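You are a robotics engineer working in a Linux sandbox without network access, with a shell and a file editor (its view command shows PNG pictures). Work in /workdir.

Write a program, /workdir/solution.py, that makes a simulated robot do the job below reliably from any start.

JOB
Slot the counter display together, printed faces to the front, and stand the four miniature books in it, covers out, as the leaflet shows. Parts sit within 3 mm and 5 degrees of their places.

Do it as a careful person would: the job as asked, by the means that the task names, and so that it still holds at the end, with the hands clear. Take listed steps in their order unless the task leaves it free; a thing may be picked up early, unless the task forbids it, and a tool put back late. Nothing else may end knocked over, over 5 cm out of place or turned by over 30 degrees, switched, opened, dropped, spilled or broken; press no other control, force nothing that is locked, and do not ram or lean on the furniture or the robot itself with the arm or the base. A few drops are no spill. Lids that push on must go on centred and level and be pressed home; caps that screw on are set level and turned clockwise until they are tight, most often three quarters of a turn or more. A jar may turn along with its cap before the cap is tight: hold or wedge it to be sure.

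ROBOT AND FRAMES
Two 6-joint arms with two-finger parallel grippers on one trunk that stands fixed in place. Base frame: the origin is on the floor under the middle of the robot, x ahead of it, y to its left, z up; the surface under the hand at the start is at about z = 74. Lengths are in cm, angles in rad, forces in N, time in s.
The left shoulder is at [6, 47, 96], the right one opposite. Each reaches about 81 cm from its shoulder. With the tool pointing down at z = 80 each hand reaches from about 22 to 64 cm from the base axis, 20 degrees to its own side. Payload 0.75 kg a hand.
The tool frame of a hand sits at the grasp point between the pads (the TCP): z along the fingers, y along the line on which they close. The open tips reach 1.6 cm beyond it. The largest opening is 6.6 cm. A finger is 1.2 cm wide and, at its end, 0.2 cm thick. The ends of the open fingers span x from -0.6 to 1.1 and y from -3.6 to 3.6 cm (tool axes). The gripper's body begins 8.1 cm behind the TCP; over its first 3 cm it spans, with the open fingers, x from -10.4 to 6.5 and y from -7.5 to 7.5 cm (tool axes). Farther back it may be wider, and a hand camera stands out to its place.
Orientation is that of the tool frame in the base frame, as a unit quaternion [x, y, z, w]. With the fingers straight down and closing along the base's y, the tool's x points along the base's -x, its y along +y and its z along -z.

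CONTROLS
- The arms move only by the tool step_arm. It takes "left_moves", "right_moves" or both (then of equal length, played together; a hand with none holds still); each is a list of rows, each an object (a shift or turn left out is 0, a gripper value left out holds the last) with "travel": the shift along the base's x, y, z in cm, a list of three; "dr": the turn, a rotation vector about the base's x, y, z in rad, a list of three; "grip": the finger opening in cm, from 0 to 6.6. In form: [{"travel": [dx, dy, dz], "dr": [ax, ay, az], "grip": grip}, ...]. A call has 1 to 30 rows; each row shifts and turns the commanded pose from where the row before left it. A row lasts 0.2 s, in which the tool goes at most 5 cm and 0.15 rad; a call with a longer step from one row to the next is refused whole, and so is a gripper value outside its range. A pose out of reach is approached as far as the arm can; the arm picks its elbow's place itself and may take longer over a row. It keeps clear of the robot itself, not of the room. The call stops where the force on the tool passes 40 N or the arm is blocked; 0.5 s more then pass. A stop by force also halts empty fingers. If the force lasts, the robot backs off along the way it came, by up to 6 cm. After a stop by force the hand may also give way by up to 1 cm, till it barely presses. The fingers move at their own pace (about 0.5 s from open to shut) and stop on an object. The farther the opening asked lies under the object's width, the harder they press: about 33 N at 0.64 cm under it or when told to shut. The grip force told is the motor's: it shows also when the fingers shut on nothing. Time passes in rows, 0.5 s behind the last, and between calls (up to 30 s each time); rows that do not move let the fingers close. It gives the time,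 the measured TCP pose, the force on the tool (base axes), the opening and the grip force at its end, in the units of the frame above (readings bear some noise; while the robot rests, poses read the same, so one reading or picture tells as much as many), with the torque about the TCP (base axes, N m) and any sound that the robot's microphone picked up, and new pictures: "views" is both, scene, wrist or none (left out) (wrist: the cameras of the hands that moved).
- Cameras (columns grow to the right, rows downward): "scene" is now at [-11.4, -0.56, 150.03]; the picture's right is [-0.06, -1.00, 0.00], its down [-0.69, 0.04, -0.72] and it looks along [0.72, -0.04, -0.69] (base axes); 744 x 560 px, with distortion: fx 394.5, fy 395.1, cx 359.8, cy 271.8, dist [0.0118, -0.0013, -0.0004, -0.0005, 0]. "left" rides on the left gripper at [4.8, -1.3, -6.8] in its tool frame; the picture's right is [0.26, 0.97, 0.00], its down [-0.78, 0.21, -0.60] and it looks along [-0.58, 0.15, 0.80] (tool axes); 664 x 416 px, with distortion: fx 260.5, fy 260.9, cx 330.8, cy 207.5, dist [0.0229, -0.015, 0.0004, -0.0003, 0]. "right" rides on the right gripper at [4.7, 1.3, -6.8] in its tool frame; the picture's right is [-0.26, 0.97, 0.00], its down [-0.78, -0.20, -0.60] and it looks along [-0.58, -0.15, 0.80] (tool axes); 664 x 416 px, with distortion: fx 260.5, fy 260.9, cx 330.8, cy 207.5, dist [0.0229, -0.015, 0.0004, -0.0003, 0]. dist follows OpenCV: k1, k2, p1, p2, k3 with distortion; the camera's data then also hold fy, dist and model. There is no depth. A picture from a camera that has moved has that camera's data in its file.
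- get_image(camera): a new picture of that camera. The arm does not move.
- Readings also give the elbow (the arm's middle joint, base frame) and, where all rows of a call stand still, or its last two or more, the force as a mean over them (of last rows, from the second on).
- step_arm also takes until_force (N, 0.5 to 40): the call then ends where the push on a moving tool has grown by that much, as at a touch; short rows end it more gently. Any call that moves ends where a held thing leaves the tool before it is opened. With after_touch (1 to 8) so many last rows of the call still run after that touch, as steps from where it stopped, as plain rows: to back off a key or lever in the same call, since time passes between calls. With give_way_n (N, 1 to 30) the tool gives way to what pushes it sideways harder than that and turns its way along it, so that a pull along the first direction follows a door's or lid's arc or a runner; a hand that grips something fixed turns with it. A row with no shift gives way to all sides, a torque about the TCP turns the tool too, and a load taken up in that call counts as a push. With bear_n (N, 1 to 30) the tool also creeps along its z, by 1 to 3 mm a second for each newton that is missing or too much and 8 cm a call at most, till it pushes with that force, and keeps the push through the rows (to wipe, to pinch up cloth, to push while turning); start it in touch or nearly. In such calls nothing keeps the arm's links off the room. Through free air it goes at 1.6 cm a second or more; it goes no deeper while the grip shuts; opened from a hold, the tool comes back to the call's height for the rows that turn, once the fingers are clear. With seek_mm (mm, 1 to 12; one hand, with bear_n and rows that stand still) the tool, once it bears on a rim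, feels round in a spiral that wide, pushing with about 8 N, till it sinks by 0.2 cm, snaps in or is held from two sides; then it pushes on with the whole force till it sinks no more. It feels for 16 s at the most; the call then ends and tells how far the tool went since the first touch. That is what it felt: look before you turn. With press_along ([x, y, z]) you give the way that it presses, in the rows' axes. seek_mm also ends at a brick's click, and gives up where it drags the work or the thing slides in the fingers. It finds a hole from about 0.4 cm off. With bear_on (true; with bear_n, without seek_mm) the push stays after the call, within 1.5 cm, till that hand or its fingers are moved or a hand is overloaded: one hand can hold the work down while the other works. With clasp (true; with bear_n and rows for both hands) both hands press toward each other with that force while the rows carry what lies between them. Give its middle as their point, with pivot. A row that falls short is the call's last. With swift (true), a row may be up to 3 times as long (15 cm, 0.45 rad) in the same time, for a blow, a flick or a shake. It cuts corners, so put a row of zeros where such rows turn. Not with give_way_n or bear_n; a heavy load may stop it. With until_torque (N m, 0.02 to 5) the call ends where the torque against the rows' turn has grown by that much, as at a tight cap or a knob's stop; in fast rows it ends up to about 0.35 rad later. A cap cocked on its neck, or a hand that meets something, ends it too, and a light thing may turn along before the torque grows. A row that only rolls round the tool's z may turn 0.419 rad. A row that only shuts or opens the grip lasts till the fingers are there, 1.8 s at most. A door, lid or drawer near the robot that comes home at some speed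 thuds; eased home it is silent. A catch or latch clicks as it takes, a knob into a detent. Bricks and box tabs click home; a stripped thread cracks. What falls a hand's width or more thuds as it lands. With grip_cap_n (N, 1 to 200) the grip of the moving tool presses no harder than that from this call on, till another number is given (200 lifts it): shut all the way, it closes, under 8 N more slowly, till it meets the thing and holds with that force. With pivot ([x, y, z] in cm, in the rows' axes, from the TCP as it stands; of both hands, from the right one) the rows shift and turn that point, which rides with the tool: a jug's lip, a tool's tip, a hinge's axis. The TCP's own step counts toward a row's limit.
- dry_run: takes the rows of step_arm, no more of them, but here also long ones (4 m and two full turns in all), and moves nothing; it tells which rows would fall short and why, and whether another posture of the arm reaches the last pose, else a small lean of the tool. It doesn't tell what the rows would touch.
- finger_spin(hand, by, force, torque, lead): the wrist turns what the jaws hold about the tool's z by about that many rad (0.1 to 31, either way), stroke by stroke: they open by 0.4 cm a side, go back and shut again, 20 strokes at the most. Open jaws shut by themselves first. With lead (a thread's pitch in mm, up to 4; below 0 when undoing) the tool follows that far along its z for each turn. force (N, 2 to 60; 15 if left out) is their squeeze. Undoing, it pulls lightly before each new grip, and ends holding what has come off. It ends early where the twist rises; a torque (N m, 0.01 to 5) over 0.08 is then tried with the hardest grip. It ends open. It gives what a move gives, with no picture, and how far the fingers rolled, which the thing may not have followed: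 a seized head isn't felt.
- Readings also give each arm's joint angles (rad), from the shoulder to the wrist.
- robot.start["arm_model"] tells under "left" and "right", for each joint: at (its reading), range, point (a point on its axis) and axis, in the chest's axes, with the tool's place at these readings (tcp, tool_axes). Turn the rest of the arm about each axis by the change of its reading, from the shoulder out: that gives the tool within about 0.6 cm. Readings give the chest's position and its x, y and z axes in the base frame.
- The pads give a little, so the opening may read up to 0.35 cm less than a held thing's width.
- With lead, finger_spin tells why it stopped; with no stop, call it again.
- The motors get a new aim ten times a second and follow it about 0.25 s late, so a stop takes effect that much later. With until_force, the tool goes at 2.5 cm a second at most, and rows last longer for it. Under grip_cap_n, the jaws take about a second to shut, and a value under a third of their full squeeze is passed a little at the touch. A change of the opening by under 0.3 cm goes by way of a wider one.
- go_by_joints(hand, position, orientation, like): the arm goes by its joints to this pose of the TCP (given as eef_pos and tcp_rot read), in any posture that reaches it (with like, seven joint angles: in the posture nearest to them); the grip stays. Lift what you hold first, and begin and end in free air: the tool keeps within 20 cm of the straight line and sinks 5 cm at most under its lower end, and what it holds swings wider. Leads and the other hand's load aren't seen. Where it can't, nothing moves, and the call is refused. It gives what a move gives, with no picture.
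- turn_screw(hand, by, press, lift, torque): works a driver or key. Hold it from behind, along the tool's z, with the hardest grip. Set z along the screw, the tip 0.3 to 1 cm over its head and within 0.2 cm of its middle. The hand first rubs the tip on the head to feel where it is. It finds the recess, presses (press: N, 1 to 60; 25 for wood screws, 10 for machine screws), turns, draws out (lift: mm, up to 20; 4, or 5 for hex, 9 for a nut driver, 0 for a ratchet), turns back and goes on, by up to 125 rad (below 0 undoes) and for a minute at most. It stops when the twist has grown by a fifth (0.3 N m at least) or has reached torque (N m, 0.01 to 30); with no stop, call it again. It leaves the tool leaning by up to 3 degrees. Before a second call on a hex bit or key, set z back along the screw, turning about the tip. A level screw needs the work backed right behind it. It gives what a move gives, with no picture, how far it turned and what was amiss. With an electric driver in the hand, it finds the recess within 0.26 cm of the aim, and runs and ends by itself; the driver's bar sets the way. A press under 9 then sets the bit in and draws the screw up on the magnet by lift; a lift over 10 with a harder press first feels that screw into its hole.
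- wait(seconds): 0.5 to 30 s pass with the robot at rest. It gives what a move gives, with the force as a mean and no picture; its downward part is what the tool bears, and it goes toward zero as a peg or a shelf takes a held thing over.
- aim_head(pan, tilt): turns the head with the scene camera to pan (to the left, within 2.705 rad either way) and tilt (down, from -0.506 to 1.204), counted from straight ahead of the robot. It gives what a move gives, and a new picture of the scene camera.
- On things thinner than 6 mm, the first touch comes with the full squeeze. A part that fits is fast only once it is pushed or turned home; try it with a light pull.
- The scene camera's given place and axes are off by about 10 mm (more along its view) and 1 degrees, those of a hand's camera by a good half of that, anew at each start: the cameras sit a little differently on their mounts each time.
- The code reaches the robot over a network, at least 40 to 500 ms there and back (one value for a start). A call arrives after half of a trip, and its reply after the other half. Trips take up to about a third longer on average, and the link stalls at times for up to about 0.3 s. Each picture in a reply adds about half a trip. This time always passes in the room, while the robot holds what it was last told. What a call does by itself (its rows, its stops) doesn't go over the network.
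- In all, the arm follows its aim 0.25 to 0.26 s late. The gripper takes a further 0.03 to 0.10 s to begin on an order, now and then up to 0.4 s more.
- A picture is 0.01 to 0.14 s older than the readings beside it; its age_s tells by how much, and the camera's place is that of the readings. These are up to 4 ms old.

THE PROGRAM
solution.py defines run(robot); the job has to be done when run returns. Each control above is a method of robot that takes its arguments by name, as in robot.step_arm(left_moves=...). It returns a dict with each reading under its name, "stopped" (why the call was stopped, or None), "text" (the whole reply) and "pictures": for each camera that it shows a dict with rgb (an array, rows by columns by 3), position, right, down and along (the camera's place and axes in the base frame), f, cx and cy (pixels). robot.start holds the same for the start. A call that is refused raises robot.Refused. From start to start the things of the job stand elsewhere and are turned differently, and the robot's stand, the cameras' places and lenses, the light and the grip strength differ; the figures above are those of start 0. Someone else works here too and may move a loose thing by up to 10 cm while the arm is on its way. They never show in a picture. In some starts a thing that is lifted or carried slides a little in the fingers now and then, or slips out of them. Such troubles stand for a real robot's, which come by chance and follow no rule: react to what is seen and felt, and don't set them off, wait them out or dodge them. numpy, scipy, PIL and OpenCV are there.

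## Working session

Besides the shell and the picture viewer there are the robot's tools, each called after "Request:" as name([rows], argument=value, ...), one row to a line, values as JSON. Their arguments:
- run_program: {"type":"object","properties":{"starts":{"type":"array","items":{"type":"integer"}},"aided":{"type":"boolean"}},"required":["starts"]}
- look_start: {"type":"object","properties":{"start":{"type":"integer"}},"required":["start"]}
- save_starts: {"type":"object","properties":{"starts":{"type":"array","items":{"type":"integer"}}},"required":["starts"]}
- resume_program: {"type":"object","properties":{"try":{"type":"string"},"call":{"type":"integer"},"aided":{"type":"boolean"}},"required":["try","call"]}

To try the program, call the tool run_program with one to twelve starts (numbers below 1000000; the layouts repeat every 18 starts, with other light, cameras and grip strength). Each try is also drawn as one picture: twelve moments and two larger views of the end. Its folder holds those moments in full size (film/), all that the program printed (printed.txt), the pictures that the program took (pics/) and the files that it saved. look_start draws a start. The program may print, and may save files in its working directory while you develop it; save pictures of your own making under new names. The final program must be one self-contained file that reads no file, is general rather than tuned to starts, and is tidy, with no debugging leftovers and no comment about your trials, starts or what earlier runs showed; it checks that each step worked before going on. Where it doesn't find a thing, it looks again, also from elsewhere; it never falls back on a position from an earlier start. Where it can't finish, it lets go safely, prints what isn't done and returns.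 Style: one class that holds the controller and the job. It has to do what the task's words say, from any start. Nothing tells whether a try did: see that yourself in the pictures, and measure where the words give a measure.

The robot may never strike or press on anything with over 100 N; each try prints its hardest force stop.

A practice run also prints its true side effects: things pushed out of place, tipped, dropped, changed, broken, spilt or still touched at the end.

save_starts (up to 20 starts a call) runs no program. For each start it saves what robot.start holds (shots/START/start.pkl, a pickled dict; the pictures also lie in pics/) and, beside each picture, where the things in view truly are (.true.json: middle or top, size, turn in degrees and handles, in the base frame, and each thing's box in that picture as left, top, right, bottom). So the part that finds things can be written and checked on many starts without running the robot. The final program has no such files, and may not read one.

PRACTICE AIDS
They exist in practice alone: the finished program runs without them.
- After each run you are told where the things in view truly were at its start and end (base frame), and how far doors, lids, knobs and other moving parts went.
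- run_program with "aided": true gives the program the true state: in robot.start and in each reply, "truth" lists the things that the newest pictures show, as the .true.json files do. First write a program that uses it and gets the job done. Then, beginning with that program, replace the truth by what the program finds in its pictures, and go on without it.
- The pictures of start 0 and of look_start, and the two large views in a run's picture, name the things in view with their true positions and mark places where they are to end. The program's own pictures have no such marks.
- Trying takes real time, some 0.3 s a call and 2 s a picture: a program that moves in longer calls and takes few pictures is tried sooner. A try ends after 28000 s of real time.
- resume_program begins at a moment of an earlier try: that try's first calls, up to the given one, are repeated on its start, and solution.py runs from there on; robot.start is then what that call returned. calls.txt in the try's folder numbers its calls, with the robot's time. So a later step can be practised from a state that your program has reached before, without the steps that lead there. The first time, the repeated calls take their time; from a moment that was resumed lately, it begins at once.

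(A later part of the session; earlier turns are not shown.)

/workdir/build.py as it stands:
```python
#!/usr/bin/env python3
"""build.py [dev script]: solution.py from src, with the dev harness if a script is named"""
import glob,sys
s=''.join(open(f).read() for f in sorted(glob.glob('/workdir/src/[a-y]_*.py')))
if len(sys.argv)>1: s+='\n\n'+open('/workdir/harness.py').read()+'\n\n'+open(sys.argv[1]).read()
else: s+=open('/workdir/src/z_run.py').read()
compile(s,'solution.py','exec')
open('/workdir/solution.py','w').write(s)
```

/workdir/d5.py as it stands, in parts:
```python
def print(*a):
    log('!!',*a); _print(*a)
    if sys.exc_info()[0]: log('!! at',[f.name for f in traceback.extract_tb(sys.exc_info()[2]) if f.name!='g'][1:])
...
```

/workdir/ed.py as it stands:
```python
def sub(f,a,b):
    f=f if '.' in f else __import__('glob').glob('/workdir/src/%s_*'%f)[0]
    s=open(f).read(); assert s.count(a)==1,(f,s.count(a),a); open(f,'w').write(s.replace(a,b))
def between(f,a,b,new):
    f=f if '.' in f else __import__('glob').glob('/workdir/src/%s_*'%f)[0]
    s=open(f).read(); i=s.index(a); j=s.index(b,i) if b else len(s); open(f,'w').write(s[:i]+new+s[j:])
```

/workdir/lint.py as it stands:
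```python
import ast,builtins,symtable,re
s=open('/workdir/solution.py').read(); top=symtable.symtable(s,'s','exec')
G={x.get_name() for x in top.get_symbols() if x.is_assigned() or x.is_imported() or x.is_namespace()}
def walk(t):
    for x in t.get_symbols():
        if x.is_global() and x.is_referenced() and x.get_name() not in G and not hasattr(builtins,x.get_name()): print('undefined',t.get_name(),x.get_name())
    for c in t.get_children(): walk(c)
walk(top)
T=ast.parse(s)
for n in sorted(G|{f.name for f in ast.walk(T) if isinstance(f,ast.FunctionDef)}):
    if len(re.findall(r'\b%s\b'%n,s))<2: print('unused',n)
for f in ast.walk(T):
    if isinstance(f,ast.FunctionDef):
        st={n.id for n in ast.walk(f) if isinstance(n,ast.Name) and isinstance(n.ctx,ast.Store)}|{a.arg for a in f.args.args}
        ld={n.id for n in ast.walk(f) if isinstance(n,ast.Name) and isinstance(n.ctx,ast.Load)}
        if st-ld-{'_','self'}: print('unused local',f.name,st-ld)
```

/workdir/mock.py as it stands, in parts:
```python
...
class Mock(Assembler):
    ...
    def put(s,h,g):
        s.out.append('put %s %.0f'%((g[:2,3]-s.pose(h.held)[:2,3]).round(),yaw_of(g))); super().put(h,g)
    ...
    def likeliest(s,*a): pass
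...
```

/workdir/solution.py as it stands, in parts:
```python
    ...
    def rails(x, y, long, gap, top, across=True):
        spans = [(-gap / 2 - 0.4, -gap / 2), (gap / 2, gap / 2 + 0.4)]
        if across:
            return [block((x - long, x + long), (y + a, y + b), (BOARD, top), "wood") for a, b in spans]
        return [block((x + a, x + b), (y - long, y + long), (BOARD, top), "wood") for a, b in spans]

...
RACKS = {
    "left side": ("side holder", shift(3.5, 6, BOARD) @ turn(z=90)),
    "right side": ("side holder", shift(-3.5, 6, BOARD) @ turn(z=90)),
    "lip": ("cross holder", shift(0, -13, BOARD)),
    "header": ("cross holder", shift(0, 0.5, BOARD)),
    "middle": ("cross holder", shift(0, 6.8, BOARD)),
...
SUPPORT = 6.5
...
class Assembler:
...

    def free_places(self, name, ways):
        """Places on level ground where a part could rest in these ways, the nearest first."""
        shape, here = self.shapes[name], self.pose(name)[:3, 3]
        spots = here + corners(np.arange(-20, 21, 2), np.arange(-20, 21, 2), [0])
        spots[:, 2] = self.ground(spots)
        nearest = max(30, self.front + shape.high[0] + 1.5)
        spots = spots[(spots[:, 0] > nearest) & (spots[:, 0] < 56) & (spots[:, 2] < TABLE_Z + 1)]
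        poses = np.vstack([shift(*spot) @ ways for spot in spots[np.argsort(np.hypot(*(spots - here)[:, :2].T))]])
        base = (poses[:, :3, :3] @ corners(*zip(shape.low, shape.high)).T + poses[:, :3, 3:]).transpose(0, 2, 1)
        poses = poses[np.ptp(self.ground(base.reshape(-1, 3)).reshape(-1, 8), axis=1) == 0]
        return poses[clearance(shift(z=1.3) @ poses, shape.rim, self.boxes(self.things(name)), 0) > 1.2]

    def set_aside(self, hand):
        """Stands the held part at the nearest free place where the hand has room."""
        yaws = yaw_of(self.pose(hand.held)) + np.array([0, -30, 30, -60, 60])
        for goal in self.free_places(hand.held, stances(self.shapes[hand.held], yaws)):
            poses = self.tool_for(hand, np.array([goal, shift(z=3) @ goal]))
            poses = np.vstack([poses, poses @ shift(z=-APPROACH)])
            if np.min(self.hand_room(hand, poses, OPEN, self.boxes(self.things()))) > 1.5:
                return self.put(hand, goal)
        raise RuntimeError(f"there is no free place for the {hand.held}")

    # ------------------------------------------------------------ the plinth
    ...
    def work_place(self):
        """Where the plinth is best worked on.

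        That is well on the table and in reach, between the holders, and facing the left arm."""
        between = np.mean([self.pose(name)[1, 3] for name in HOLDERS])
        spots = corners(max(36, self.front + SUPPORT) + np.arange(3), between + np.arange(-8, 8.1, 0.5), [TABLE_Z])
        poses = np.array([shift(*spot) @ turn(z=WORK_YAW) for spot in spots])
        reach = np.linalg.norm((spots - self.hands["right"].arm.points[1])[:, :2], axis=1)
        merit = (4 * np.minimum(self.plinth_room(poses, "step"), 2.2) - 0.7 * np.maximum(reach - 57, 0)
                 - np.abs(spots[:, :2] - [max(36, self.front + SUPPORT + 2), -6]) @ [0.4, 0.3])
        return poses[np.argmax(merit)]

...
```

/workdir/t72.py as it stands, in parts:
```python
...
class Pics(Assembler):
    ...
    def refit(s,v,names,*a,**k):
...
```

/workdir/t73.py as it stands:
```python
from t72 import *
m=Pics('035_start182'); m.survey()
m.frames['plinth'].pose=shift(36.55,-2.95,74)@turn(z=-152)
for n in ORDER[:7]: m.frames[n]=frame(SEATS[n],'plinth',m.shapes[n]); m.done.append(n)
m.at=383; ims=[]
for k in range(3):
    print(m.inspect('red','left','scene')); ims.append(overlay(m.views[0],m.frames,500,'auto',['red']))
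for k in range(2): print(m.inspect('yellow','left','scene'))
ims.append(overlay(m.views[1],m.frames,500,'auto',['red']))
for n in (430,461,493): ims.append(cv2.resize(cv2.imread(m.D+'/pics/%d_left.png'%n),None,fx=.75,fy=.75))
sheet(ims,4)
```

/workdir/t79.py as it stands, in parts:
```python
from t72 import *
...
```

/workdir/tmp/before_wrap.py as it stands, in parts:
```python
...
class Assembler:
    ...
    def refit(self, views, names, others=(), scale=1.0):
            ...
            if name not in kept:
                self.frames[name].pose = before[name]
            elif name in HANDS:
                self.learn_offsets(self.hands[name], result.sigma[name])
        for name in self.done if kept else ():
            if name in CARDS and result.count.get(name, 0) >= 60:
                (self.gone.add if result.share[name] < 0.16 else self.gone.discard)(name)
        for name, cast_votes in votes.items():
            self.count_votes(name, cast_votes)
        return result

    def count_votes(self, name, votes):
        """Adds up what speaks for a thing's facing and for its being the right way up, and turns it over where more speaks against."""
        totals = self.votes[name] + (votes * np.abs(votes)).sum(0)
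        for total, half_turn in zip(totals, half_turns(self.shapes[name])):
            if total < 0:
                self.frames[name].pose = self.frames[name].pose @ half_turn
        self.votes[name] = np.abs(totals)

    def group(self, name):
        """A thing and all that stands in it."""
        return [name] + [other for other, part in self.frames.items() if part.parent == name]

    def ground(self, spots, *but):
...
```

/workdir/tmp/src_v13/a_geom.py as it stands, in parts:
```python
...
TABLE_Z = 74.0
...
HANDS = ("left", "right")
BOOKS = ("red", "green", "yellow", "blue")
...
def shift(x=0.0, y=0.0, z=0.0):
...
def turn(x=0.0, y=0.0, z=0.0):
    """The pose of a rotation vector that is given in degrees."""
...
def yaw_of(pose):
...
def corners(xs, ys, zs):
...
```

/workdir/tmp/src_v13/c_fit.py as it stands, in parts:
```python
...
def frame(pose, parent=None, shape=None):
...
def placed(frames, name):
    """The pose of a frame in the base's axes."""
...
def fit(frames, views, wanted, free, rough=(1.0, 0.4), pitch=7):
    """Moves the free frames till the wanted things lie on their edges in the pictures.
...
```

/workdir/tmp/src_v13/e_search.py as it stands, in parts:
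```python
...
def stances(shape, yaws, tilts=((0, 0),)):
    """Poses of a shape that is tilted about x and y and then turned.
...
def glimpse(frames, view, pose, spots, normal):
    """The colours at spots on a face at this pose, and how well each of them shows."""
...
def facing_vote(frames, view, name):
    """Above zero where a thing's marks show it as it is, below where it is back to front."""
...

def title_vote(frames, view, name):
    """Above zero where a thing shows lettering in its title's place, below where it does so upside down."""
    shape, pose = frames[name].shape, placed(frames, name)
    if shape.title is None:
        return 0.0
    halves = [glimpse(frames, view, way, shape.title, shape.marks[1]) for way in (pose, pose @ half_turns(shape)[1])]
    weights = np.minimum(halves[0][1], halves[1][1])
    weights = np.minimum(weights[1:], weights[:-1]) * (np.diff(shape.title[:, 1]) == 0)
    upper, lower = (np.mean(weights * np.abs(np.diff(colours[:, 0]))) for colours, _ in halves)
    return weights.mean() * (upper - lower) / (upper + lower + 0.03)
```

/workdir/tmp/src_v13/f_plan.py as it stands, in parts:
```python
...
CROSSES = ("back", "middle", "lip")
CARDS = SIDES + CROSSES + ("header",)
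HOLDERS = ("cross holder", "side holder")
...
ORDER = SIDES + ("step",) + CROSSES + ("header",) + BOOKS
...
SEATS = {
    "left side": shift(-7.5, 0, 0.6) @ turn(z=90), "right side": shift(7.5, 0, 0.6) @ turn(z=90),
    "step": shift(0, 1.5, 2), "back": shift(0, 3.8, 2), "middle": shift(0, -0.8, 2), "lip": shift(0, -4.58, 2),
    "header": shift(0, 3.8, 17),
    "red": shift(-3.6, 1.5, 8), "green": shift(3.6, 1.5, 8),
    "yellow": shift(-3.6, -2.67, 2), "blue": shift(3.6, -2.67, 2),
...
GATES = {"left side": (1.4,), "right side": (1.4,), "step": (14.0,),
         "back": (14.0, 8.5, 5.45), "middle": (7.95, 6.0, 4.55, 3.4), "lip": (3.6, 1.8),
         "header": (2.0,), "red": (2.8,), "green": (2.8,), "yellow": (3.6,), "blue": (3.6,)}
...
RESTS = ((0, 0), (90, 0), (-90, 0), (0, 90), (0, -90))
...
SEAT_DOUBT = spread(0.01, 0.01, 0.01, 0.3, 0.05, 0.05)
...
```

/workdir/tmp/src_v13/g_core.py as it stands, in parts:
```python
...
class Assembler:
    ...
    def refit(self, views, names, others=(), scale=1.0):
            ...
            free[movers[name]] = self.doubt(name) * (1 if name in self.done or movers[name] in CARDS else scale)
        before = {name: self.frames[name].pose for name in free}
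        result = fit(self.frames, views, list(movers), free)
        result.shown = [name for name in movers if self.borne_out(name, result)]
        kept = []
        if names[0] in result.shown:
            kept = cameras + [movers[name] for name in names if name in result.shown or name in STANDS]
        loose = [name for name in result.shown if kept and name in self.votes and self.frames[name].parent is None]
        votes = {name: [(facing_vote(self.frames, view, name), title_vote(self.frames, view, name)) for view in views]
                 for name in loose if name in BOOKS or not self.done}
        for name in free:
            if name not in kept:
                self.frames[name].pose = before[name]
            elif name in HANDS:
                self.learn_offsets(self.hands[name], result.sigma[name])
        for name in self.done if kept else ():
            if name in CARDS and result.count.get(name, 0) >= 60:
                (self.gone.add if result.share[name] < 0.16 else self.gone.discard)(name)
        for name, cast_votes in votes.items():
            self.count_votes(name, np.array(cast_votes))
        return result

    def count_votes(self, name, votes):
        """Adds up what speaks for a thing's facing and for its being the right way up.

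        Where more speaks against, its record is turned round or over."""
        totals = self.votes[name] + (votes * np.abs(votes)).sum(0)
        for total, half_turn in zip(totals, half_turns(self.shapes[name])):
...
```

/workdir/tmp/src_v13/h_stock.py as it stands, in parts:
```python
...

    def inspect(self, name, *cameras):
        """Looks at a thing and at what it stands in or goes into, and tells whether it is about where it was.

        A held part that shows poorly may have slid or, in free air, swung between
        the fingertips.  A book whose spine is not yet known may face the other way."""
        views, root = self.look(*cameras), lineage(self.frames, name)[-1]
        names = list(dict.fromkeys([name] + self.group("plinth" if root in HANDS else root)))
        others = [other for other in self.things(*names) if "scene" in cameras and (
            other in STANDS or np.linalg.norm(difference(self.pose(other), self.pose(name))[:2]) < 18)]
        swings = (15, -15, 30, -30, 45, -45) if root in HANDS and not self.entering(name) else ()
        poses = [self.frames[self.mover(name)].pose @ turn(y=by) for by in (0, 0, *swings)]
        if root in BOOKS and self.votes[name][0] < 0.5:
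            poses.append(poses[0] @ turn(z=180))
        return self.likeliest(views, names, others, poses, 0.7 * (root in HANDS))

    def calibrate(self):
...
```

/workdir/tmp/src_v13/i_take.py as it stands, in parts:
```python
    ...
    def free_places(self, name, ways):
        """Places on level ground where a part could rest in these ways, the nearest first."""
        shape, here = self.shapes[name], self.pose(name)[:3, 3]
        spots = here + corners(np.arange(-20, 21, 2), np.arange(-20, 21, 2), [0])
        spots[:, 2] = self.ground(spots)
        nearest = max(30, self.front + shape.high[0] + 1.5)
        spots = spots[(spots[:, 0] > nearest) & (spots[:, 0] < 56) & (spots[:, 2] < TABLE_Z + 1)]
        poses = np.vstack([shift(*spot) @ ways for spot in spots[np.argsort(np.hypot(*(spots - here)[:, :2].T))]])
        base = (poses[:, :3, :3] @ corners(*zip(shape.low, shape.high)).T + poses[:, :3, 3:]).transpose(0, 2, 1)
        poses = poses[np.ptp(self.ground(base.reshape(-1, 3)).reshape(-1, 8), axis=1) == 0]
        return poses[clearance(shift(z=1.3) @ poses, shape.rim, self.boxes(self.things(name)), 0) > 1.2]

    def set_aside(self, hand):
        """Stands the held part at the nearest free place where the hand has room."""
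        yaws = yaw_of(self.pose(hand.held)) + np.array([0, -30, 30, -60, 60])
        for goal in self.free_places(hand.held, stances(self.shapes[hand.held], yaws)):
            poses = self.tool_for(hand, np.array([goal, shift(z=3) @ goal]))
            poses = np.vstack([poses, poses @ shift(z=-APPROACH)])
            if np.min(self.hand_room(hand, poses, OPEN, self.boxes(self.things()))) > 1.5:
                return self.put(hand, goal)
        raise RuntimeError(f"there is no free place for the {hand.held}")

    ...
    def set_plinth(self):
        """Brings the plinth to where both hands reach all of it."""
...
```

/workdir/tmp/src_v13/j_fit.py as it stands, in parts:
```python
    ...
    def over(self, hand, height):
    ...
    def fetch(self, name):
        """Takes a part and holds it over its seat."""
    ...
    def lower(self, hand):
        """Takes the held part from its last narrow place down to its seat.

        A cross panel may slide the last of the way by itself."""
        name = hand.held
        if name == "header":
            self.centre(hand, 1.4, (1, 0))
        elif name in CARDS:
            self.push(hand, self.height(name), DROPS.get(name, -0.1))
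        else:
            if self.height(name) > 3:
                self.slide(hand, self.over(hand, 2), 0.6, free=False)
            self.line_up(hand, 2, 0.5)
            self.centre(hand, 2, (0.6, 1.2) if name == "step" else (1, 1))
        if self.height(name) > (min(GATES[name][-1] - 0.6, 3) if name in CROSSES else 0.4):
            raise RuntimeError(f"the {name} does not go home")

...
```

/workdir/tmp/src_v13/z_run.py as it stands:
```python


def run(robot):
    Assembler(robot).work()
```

```bash
cd /workdir && cat > /tmp/e.py <<'E'
from ed import *
sub('e','''def title_vote(frames, view, name):''','''def cover_vote(frames, view, name):
    """Above zero where a book shows a bold title on its front cover, below where it does so on its back.

    The title is dark on the yellow book, and pale on the others."""
    spots = corners(np.linspace(-1.9, 1.9, 20), [-1.11], np.linspace(6.15, 7.1, 6))
    lettered, blank = np.abs(spots[:, 0]) < 1, np.abs(spots[:, 0]) > 1.4
    leanings = []
    for half in (0, 180):
        colours, weights = glimpse(frames, view, placed(frames, name) @ turn(z=half), spots, (0, -1, 0))
        ink = (colours[lettered, 0].mean() - colours[blank, 0].mean()) * (-1 if name == "yellow" else 1)
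        leanings.append(weights.min() * np.clip(10 * (ink - 0.12), -0.85, 0.85))
    return leanings[0] - leanings[1]


def title_vote(frames, view, name):''')
sub('g','''        votes = {name: [(facing_vote(self.frames, view, name), title_vote(self.frames, view, name)) for view in views]
                 for name in loose if name in BOOKS or not self.done}
''','''        votes = {name: self.ballot(name, views) for name in loose if name in BOOKS or not self.done}
''')
sub('g','''            self.count_votes(name, np.array(cast_votes))
        return result

    def count_votes(self, name, votes):
        """Adds up what speaks for a thing's facing and for its being the right way up.

        Where more speaks against, its record is turned round or over."""
''','''            self.count_votes(name, cast_votes)
        return result

    def ballot(self, name, views):
        """Rows of what speaks for a thing's facing and for its being the right way up.

        A book's covers have a say once it is known which end is its top."""
        votes = [(facing_vote(self.frames, view, name), title_vote(self.frames, view, name)) for view in views]
        if name in BOOKS and self.votes[name][1] >= 0.5:
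            votes += [(cover_vote(self.frames, view, name), 0) for view in views]
        return np.array(votes)

    def count_votes(self, name, votes):
        """Adds up the votes.  Where more speaks against it, a thing's record is turned round or over."""
''')
sub('h','''    def inspect(self, name, *cameras):''','''    def recount_dots(self, name, views):
        """Moves a cross panel by a row or a column of its dots if it fits better there, and tells whether it does."""
        poses = [self.frames[name].pose @ shift(x * 13 / 6, 0, z * 3) for x, z in product((0, -1, 1), repeat=2)]
        results = []
        for pose in poses:
            self.frames[name].pose = pose
            results.append(fit(self.frames, views, [name], {name: SEAT_DOUBT}, ()))
        shares = [result.share[name] * (result.count[name] > 0.5 * results[0].count[name]) for result in results]
        best = np.argmax([shares[0] + 0.04, *shares[1:]])
        self.frames[name].pose = poses[best]
        return best > 0

    def inspect(self, name, *cameras):''')
sub('h','''        return self.likeliest(views, names, others, poses, 0.7 * (root in HANDS))
''','''        shown = self.likeliest(views, names, others, poses, 0.7 * (root in HANDS))
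        if shown and name in CROSSES and self.recount_dots(name, views):
            self.refit(views, names, others)
        return shown
''')
sub('j','''(min(GATES[name][-1] - 0.6, 3) if name in CROSSES else 0.4)''','''(GATES[name][-1] - 0.6 if name in CROSSES else 0.4)''')
sub('i','''        spots = here + corners(np.arange(-20, 21, 2), np.arange(-20, 21, 2), [0])
''','''        spots = here + corners(range(-10, 11), range(-10, 11), [0]) * [2, 5 if name in CARDS else 2, 0]
''')
sub('i','''        spots = spots[(spots[:, 0] > nearest) & (spots[:, 0] < 56) & (spots[:, 2] < TABLE_Z + 1)]
''','''        spots = spots[(spots[:, 0] > nearest) & np.all(np.abs(spots) < [56, 56, TABLE_Z + 1], axis=1)]
''')
sub('i','''        """Stands the held part at the nearest free place where the hand has room."""
        yaws = yaw_of(self.pose(hand.held)) + np.array([0, -30, 30, -60, 60])
        for goal in self.free_places(hand.held, stances(self.shapes[hand.held], yaws)):
''','''        """Sets the held part down at the nearest free place where the hand has room.

        A card cannot stand, so it is leant toward where it is to lie."""
        yaws = yaw_of(self.pose(hand.held)) + np.array([0, -30, 30, -60, 60])
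        ways = stances(self.shapes[hand.held], yaws, RESTS[1:3] if hand.held in CARDS else RESTS[:1])
        for place in self.free_places(hand.held, ways):
            goal = place @ turn(x=-55 * place[2, 1])
''')
E
PYTHONPATH=. python3 /tmp/e.py && python3 t79.py | grep -v "votes\|find\|refit" | cut -c1-100; python3 t73.py | grep "votes red"; cat > t81.py <<'E'
from mock import *
for n in range(18):
    m=Mock(n); m.set_plinth(); m.out=[]; last=(ORDER[0],ORDER[1],'back','back','middle','lip','header')[n%7]
    for k in ORDER[:ORDER.index(last)]: m.frames[k]=frame(SEATS[k],'plinth',m.shapes[k]); m.done.append(k)
    h=m.fetch(last); t=time.time()
    try: m.set_aside(h)
    except RuntimeError as e: m.out.append(str(e))
    print(n,last,m.out,m.pose(last)[:3,3],m.pose(last)[:3,2],'%.1fs'%(time.time()-t),[round(m.pose(k)[1,3]) for k in HOLDERS])
E
python3 t81.py
```

```text
1.8752076095748018 [ 0.   0.  14.8] [-0.71  0.   -0.71]
True tip [ 3.88  0.16 18.23]
True tip [ 2.52 -0.27 16.81]
[ 0.23 -0.41 14.4 ] [ 0.23 -0.22 14.1 ] lean [-0.3  1.1  0.7] tip [-0.11 -0.02 16.56] y [-0.  1.  0.
[ 0.05 -0.04 12.02] [ 0.05 -0.01 12.02] lean [ 0.3 -0.   0.1] tip [-0.18 -0.01 16.62] y [-0.  1. -0.
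[ 0.06 -0.03 10.51] [ 0.06  0.05 10.47] lean [0.8 0.2 0.3] tip [-0.22 -0.01 16.6 ] y [-0.  1. -0.] [
[ 0.12 -0.02  4.6 ] [ 0.12 -0.02  4.78] lean [ 0.2 -0.7 -0. ] tip [-0.24  0.   16.57] y [0.   1.   0
[-0.02  0.14  2.09] [-0.02  0.04  2.13] lean [ 1.  -0.2 -0.4] tip [-0.28 -0.   16.57] y [-0.  1. -0.
[0.01 0.03 0.05] [-0.   -0.17  0.57] lean [ 0.4 -2.  -0.8] tip [-0.46 -0.02 16.43] y [-0.01  1.   -0
   11 votes red [0.03 0.13 0.   0.53 0.72 0.  ] -> 0.81 err [ 0.1  0.2 -0. ] -1
   386 votes red [-0.07  0.03  0.88  0.52] -> 1.85 err [ 0.   0.2 -0. ] -1
   389 votes red [-0.32  0.03  1.03  0.53] -> 3.1 err [ 0.   0.2 -0. ] -1
   392 votes red [-0.26  0.02  1.38  0.52] -> 5.22 err [-0.   0.3 -0. ] -1
   397 votes red [0.   0.05 0.   0.51] -> 5.48 err [-0.   0.3 -0. ] -1
   400 votes red [0.   0.05 0.   0.5 ] -> 5.73 err [-0.   0.3 -0. ] -1
0 left side ['left:1.2 t30', 'put [19.  1.] -118'] [61.18 -0.73 74.15] [-0.51  0.27  0.82] 0.0s [-29, 22]
1 right side ['righ:0.8 t20', 'put [ 0. 50.] -88'] [32.96 46.6  74.15] [0.57 0.02 0.82] 0.4s [-21, 28]
2 back ['back:0.8 t20', 'put [  0. -53.] -178'] [ 38.33 -60.05  74.15] [-0.02  0.57  0.82] 0.0s [-27, 29]
3 back ['back:0.0 t0', 'there is no free place for the back'] [ 37.98 -12.2   92.  ] [0. 0. 1.] 0.1s [-42, 14]
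4 middle ['midd:0.0 t0', 'put [ 14. -41.] -178'] [ 54.44 -50.17  74.15] [ 0.02 -0.57  0.82] 0.6s [-37, 12]Traceback (most recent call last):
  File "/workdir/t81.py", line 5, in <module>
    h=m.fetch(last); t=time.time()
  File "<string>", line 2099, in fetch
  File "/workdir/mock.py", line 46, in take
    s.out.append('%s:%.1f t%.0f'%(name[:4],g.cost,np.arccos(-g.taking[2,2])/DEG)); super().take(hand,name,g)
                                                                                   ~~~~~~~~~~~~^^^^^^^^^^^^^
  File "<string>", line 1793, in take
  File "<string>", line 1767, in reach
  File "<string>", line 1345, in travel
RuntimeError: the right hand finds no free way
```

```bash
cd /workdir && cat > /tmp/e.py <<'E'
from ed import *
sub('i','''        nearest = max(30, self.front + shape.high[0] + 1.5)
        spots = spots[(spots[:, 0] > nearest) & np.all(np.abs(spots) < [56, 56, TABLE_Z + 1], axis=1)]
''','''        low = max(30, self.front + shape.high[0] + 1.5), self.midway() - 49, 0
        high = min(56, self.front + 40 - shape.high[2]), self.midway() + 49, TABLE_Z + 1
        spots = spots[np.all((spots > low) & (spots < high), axis=1)]
''')
sub('i','''        spots = here + corners(range(-10, 11), range(-10, 11), [0]) * [2, 5 if name in CARDS else 2, 0]
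''','''        spots = here + corners(range(-20, 21, 2), range(-54, 55, 2) if name in CARDS else range(-20, 21, 2), [0])
''')
sub('i','''    def free_places(self, name, ways):''','''    def midway(self):
        """The y between the two holders, where the table has its middle."""
        return np.mean([self.pose(name)[1, 3] for name in HOLDERS])

    def free_places(self, name, ways):''')
sub('i','''        between = np.mean([self.pose(name)[1, 3] for name in HOLDERS])
        spots = corners(max(36, self.front + SUPPORT) + np.arange(3), between + np.arange(-8, 8.1, 0.5), [TABLE_Z])
''','''        xs, ys = max(36, self.front + SUPPORT) + np.arange(3), self.midway() + np.arange(-8, 8.1, 0.5)
        spots = corners(xs, ys, [TABLE_Z])
''')
sub('i','''        A card cannot stand, so it is leant toward where it is to lie."""''','''        A card cannot stand.  It is leant toward where it is to lie, or else taken back to its rails."""''')
sub('i','''        raise RuntimeError(f"there is no free place for the {hand.held}")
''','''        if hand.held not in CARDS:
            raise RuntimeError(f"there is no free place for the {hand.held}")
        holder, rack = RACKS[hand.held]
        return self.put(hand, self.pose(holder) @ shift(z=0.7) @ rack)
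''')
E
PYTHONPATH=. python3 /tmp/e.py && sed -i 's/m.set_plinth(); /m.set_plinth(); [m.park(h) for h in m.hands.values()]; /' t81.py && python3 t81.py | cut -c1-150; python3 mock.py "m.assemble(); m.withdraw()" 0 3 7 | cut -c1-300; ./build.py && python3 lint.py; awk 'length>120' solution.py
```

```text
0 left side ['left:1.2 t30', 'put [ 0. 42.] -88'] [42.68 39.62 74.15] [0.57 0.02 0.82] 0.3s [-29, 22]
1 right side ['righ:0.8 t20', 'put [ 0. 50.] -88'] [32.96 46.6  74.15] [0.57 0.02 0.82] 0.4s [-21, 28]
2 back ['back:0.8 t20', 'put [ 23. -22.] -95'] [ 60.56 -28.14  75.5 ] [0. 0. 1.] 0.1s [-27, 29]
3 back ['back:0.0 t0', 'put [ 20. -28.] -77'] [ 58.18 -39.72  75.5 ] [0. 0. 1.] 0.1s [-42, 14]
4 middle ['midd:0.0 t0', 'put [  4. -50.] -178'] [ 44.76 -59.95  74.15] [-0.02  0.57  0.82] 0.4s [-37, 12]
5 lip ['lip:2.2 t0', 'put [  1. -34.] -83'] [ 34.58 -36.27  75.5 ] [0. 0. 1.] 1.6s [-35, 18]
6 header ['head:0.0 t0', 'put [10. -1.] -148'] [ 47.88 -10.06  74.45] [ 0.3  -0.49  0.82] 0.1s [-32, 24]
7 left side ['left:1.2 t30', 'put [-0. 48.] 2'] [42.08 45.56 74.15] [ 0.02 -0.57  0.82] 0.6s [-36, 19]
8 right side ['righ:1.6 t40', 'put [ 6. 62.] 2'] [40.42 51.5  74.15] [ 0.02 -0.57  0.82] 0.3s [-28, 22]
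9 back ['back:0.3 t10', 'put [  4. -48.] -178'] [ 42.29 -55.4   74.15] [-0.02  0.57  0.82] 0.1s [-27, 24]
10 back ['back:5.7 t46', 'put [  2. -32.] -178'] [ 44.71 -36.57  74.15] [ 0.02 -0.57  0.82] 0.2s [-24, 28]
11 middle ['midd:0.3 t10', 'put [  4. -46.] -178'] [ 44.72 -51.69  74.15] [-0.02  0.57  0.82] 0.3s [-30, 24]
12 lip ['lip:2.2 t0', 'put [  1. -29.] -75'] [ 34.44 -30.65  75.5 ] [0. 0. 1.] 1.6s [-27, 28]
13 header ['head:0.7 t20', 'put [12.  1.] -148'] [49.88  2.13 74.45] [ 0.3  -0.49  0.82] 0.2s [-20, 31]
14 left side ['left:0.8 t20', 'put [ 10. -14.] 2'] [55.58 -6.43 74.15] [-0.02  0.57  0.82] 0.1s [-20, 28]
15 right side ['righ:1.2 t30', 'put [ 6. 52.] -88'] [35.99 41.89 74.15] [0.57 0.02 0.82] 0.4s [-31, 24]
16 back ['back:1.0 t30', 'put [  2. -48.] -178'] [ 40.33 -54.92  74.15] [-0.02  0.57  0.82] 0.1s [-26, 23]
17 back ['back:1.3 t30', 'put [ 22. -21.] -85'] [ 60.17 -30.69  75.5 ] [0. 0. 1.] 0.1s [-32, 24]
0 [36.  -6.1] 506s 190p 5cpu step:0.0 t0 | put [  6. -28.] -87 | drag 40 r3.0 f4.4 | left:1.2 t30 | righ:1.2 t30 | step:0.7 t0 | back:1.5 t30 | midd:0.0 t0 | lip:2.2 t0 | head:0.0 t0 | red:2.0 t35 | yell:2.1 t35 | gree:2.0 t35 | blue:2.0 t35
3 [36. -9.] 537s 196p 6cpu step:0.0 t0 | put [  8. -27.] -77 | drag -124 r2.0 f4.4 | left:1.2 t30 | righ:1.6 t40 | step:0.7 t0 | back:0.0 t0 | midd:0.0 t0 | lip:2.2 t0 | head:0.0 t0 | yell:2.0 t35 | gree:1.6 t35 | blue:2.0 t35 | TURN | red:2.3 t0 | put [-0. -0.] 140 | red:2.0 t35
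7 [36.  -6.1] 490s 190p 4cpu step:0.0 t0 | put [  4. -28.] -80 | drag -34 r3.7 f9.4 | left:1.2 t30 | righ:1.2 t30 | step:0.7 t0 | back:0.3 t10 | midd:0.0 t0 | lip:2.2 t0 | head:0.0 t0 | red:2.0 t35 | yell:2.0 t35 | gree:2.0 t35 | blue:2.1 t35
unused __init__
unused local finger_scores {'edges'}
```

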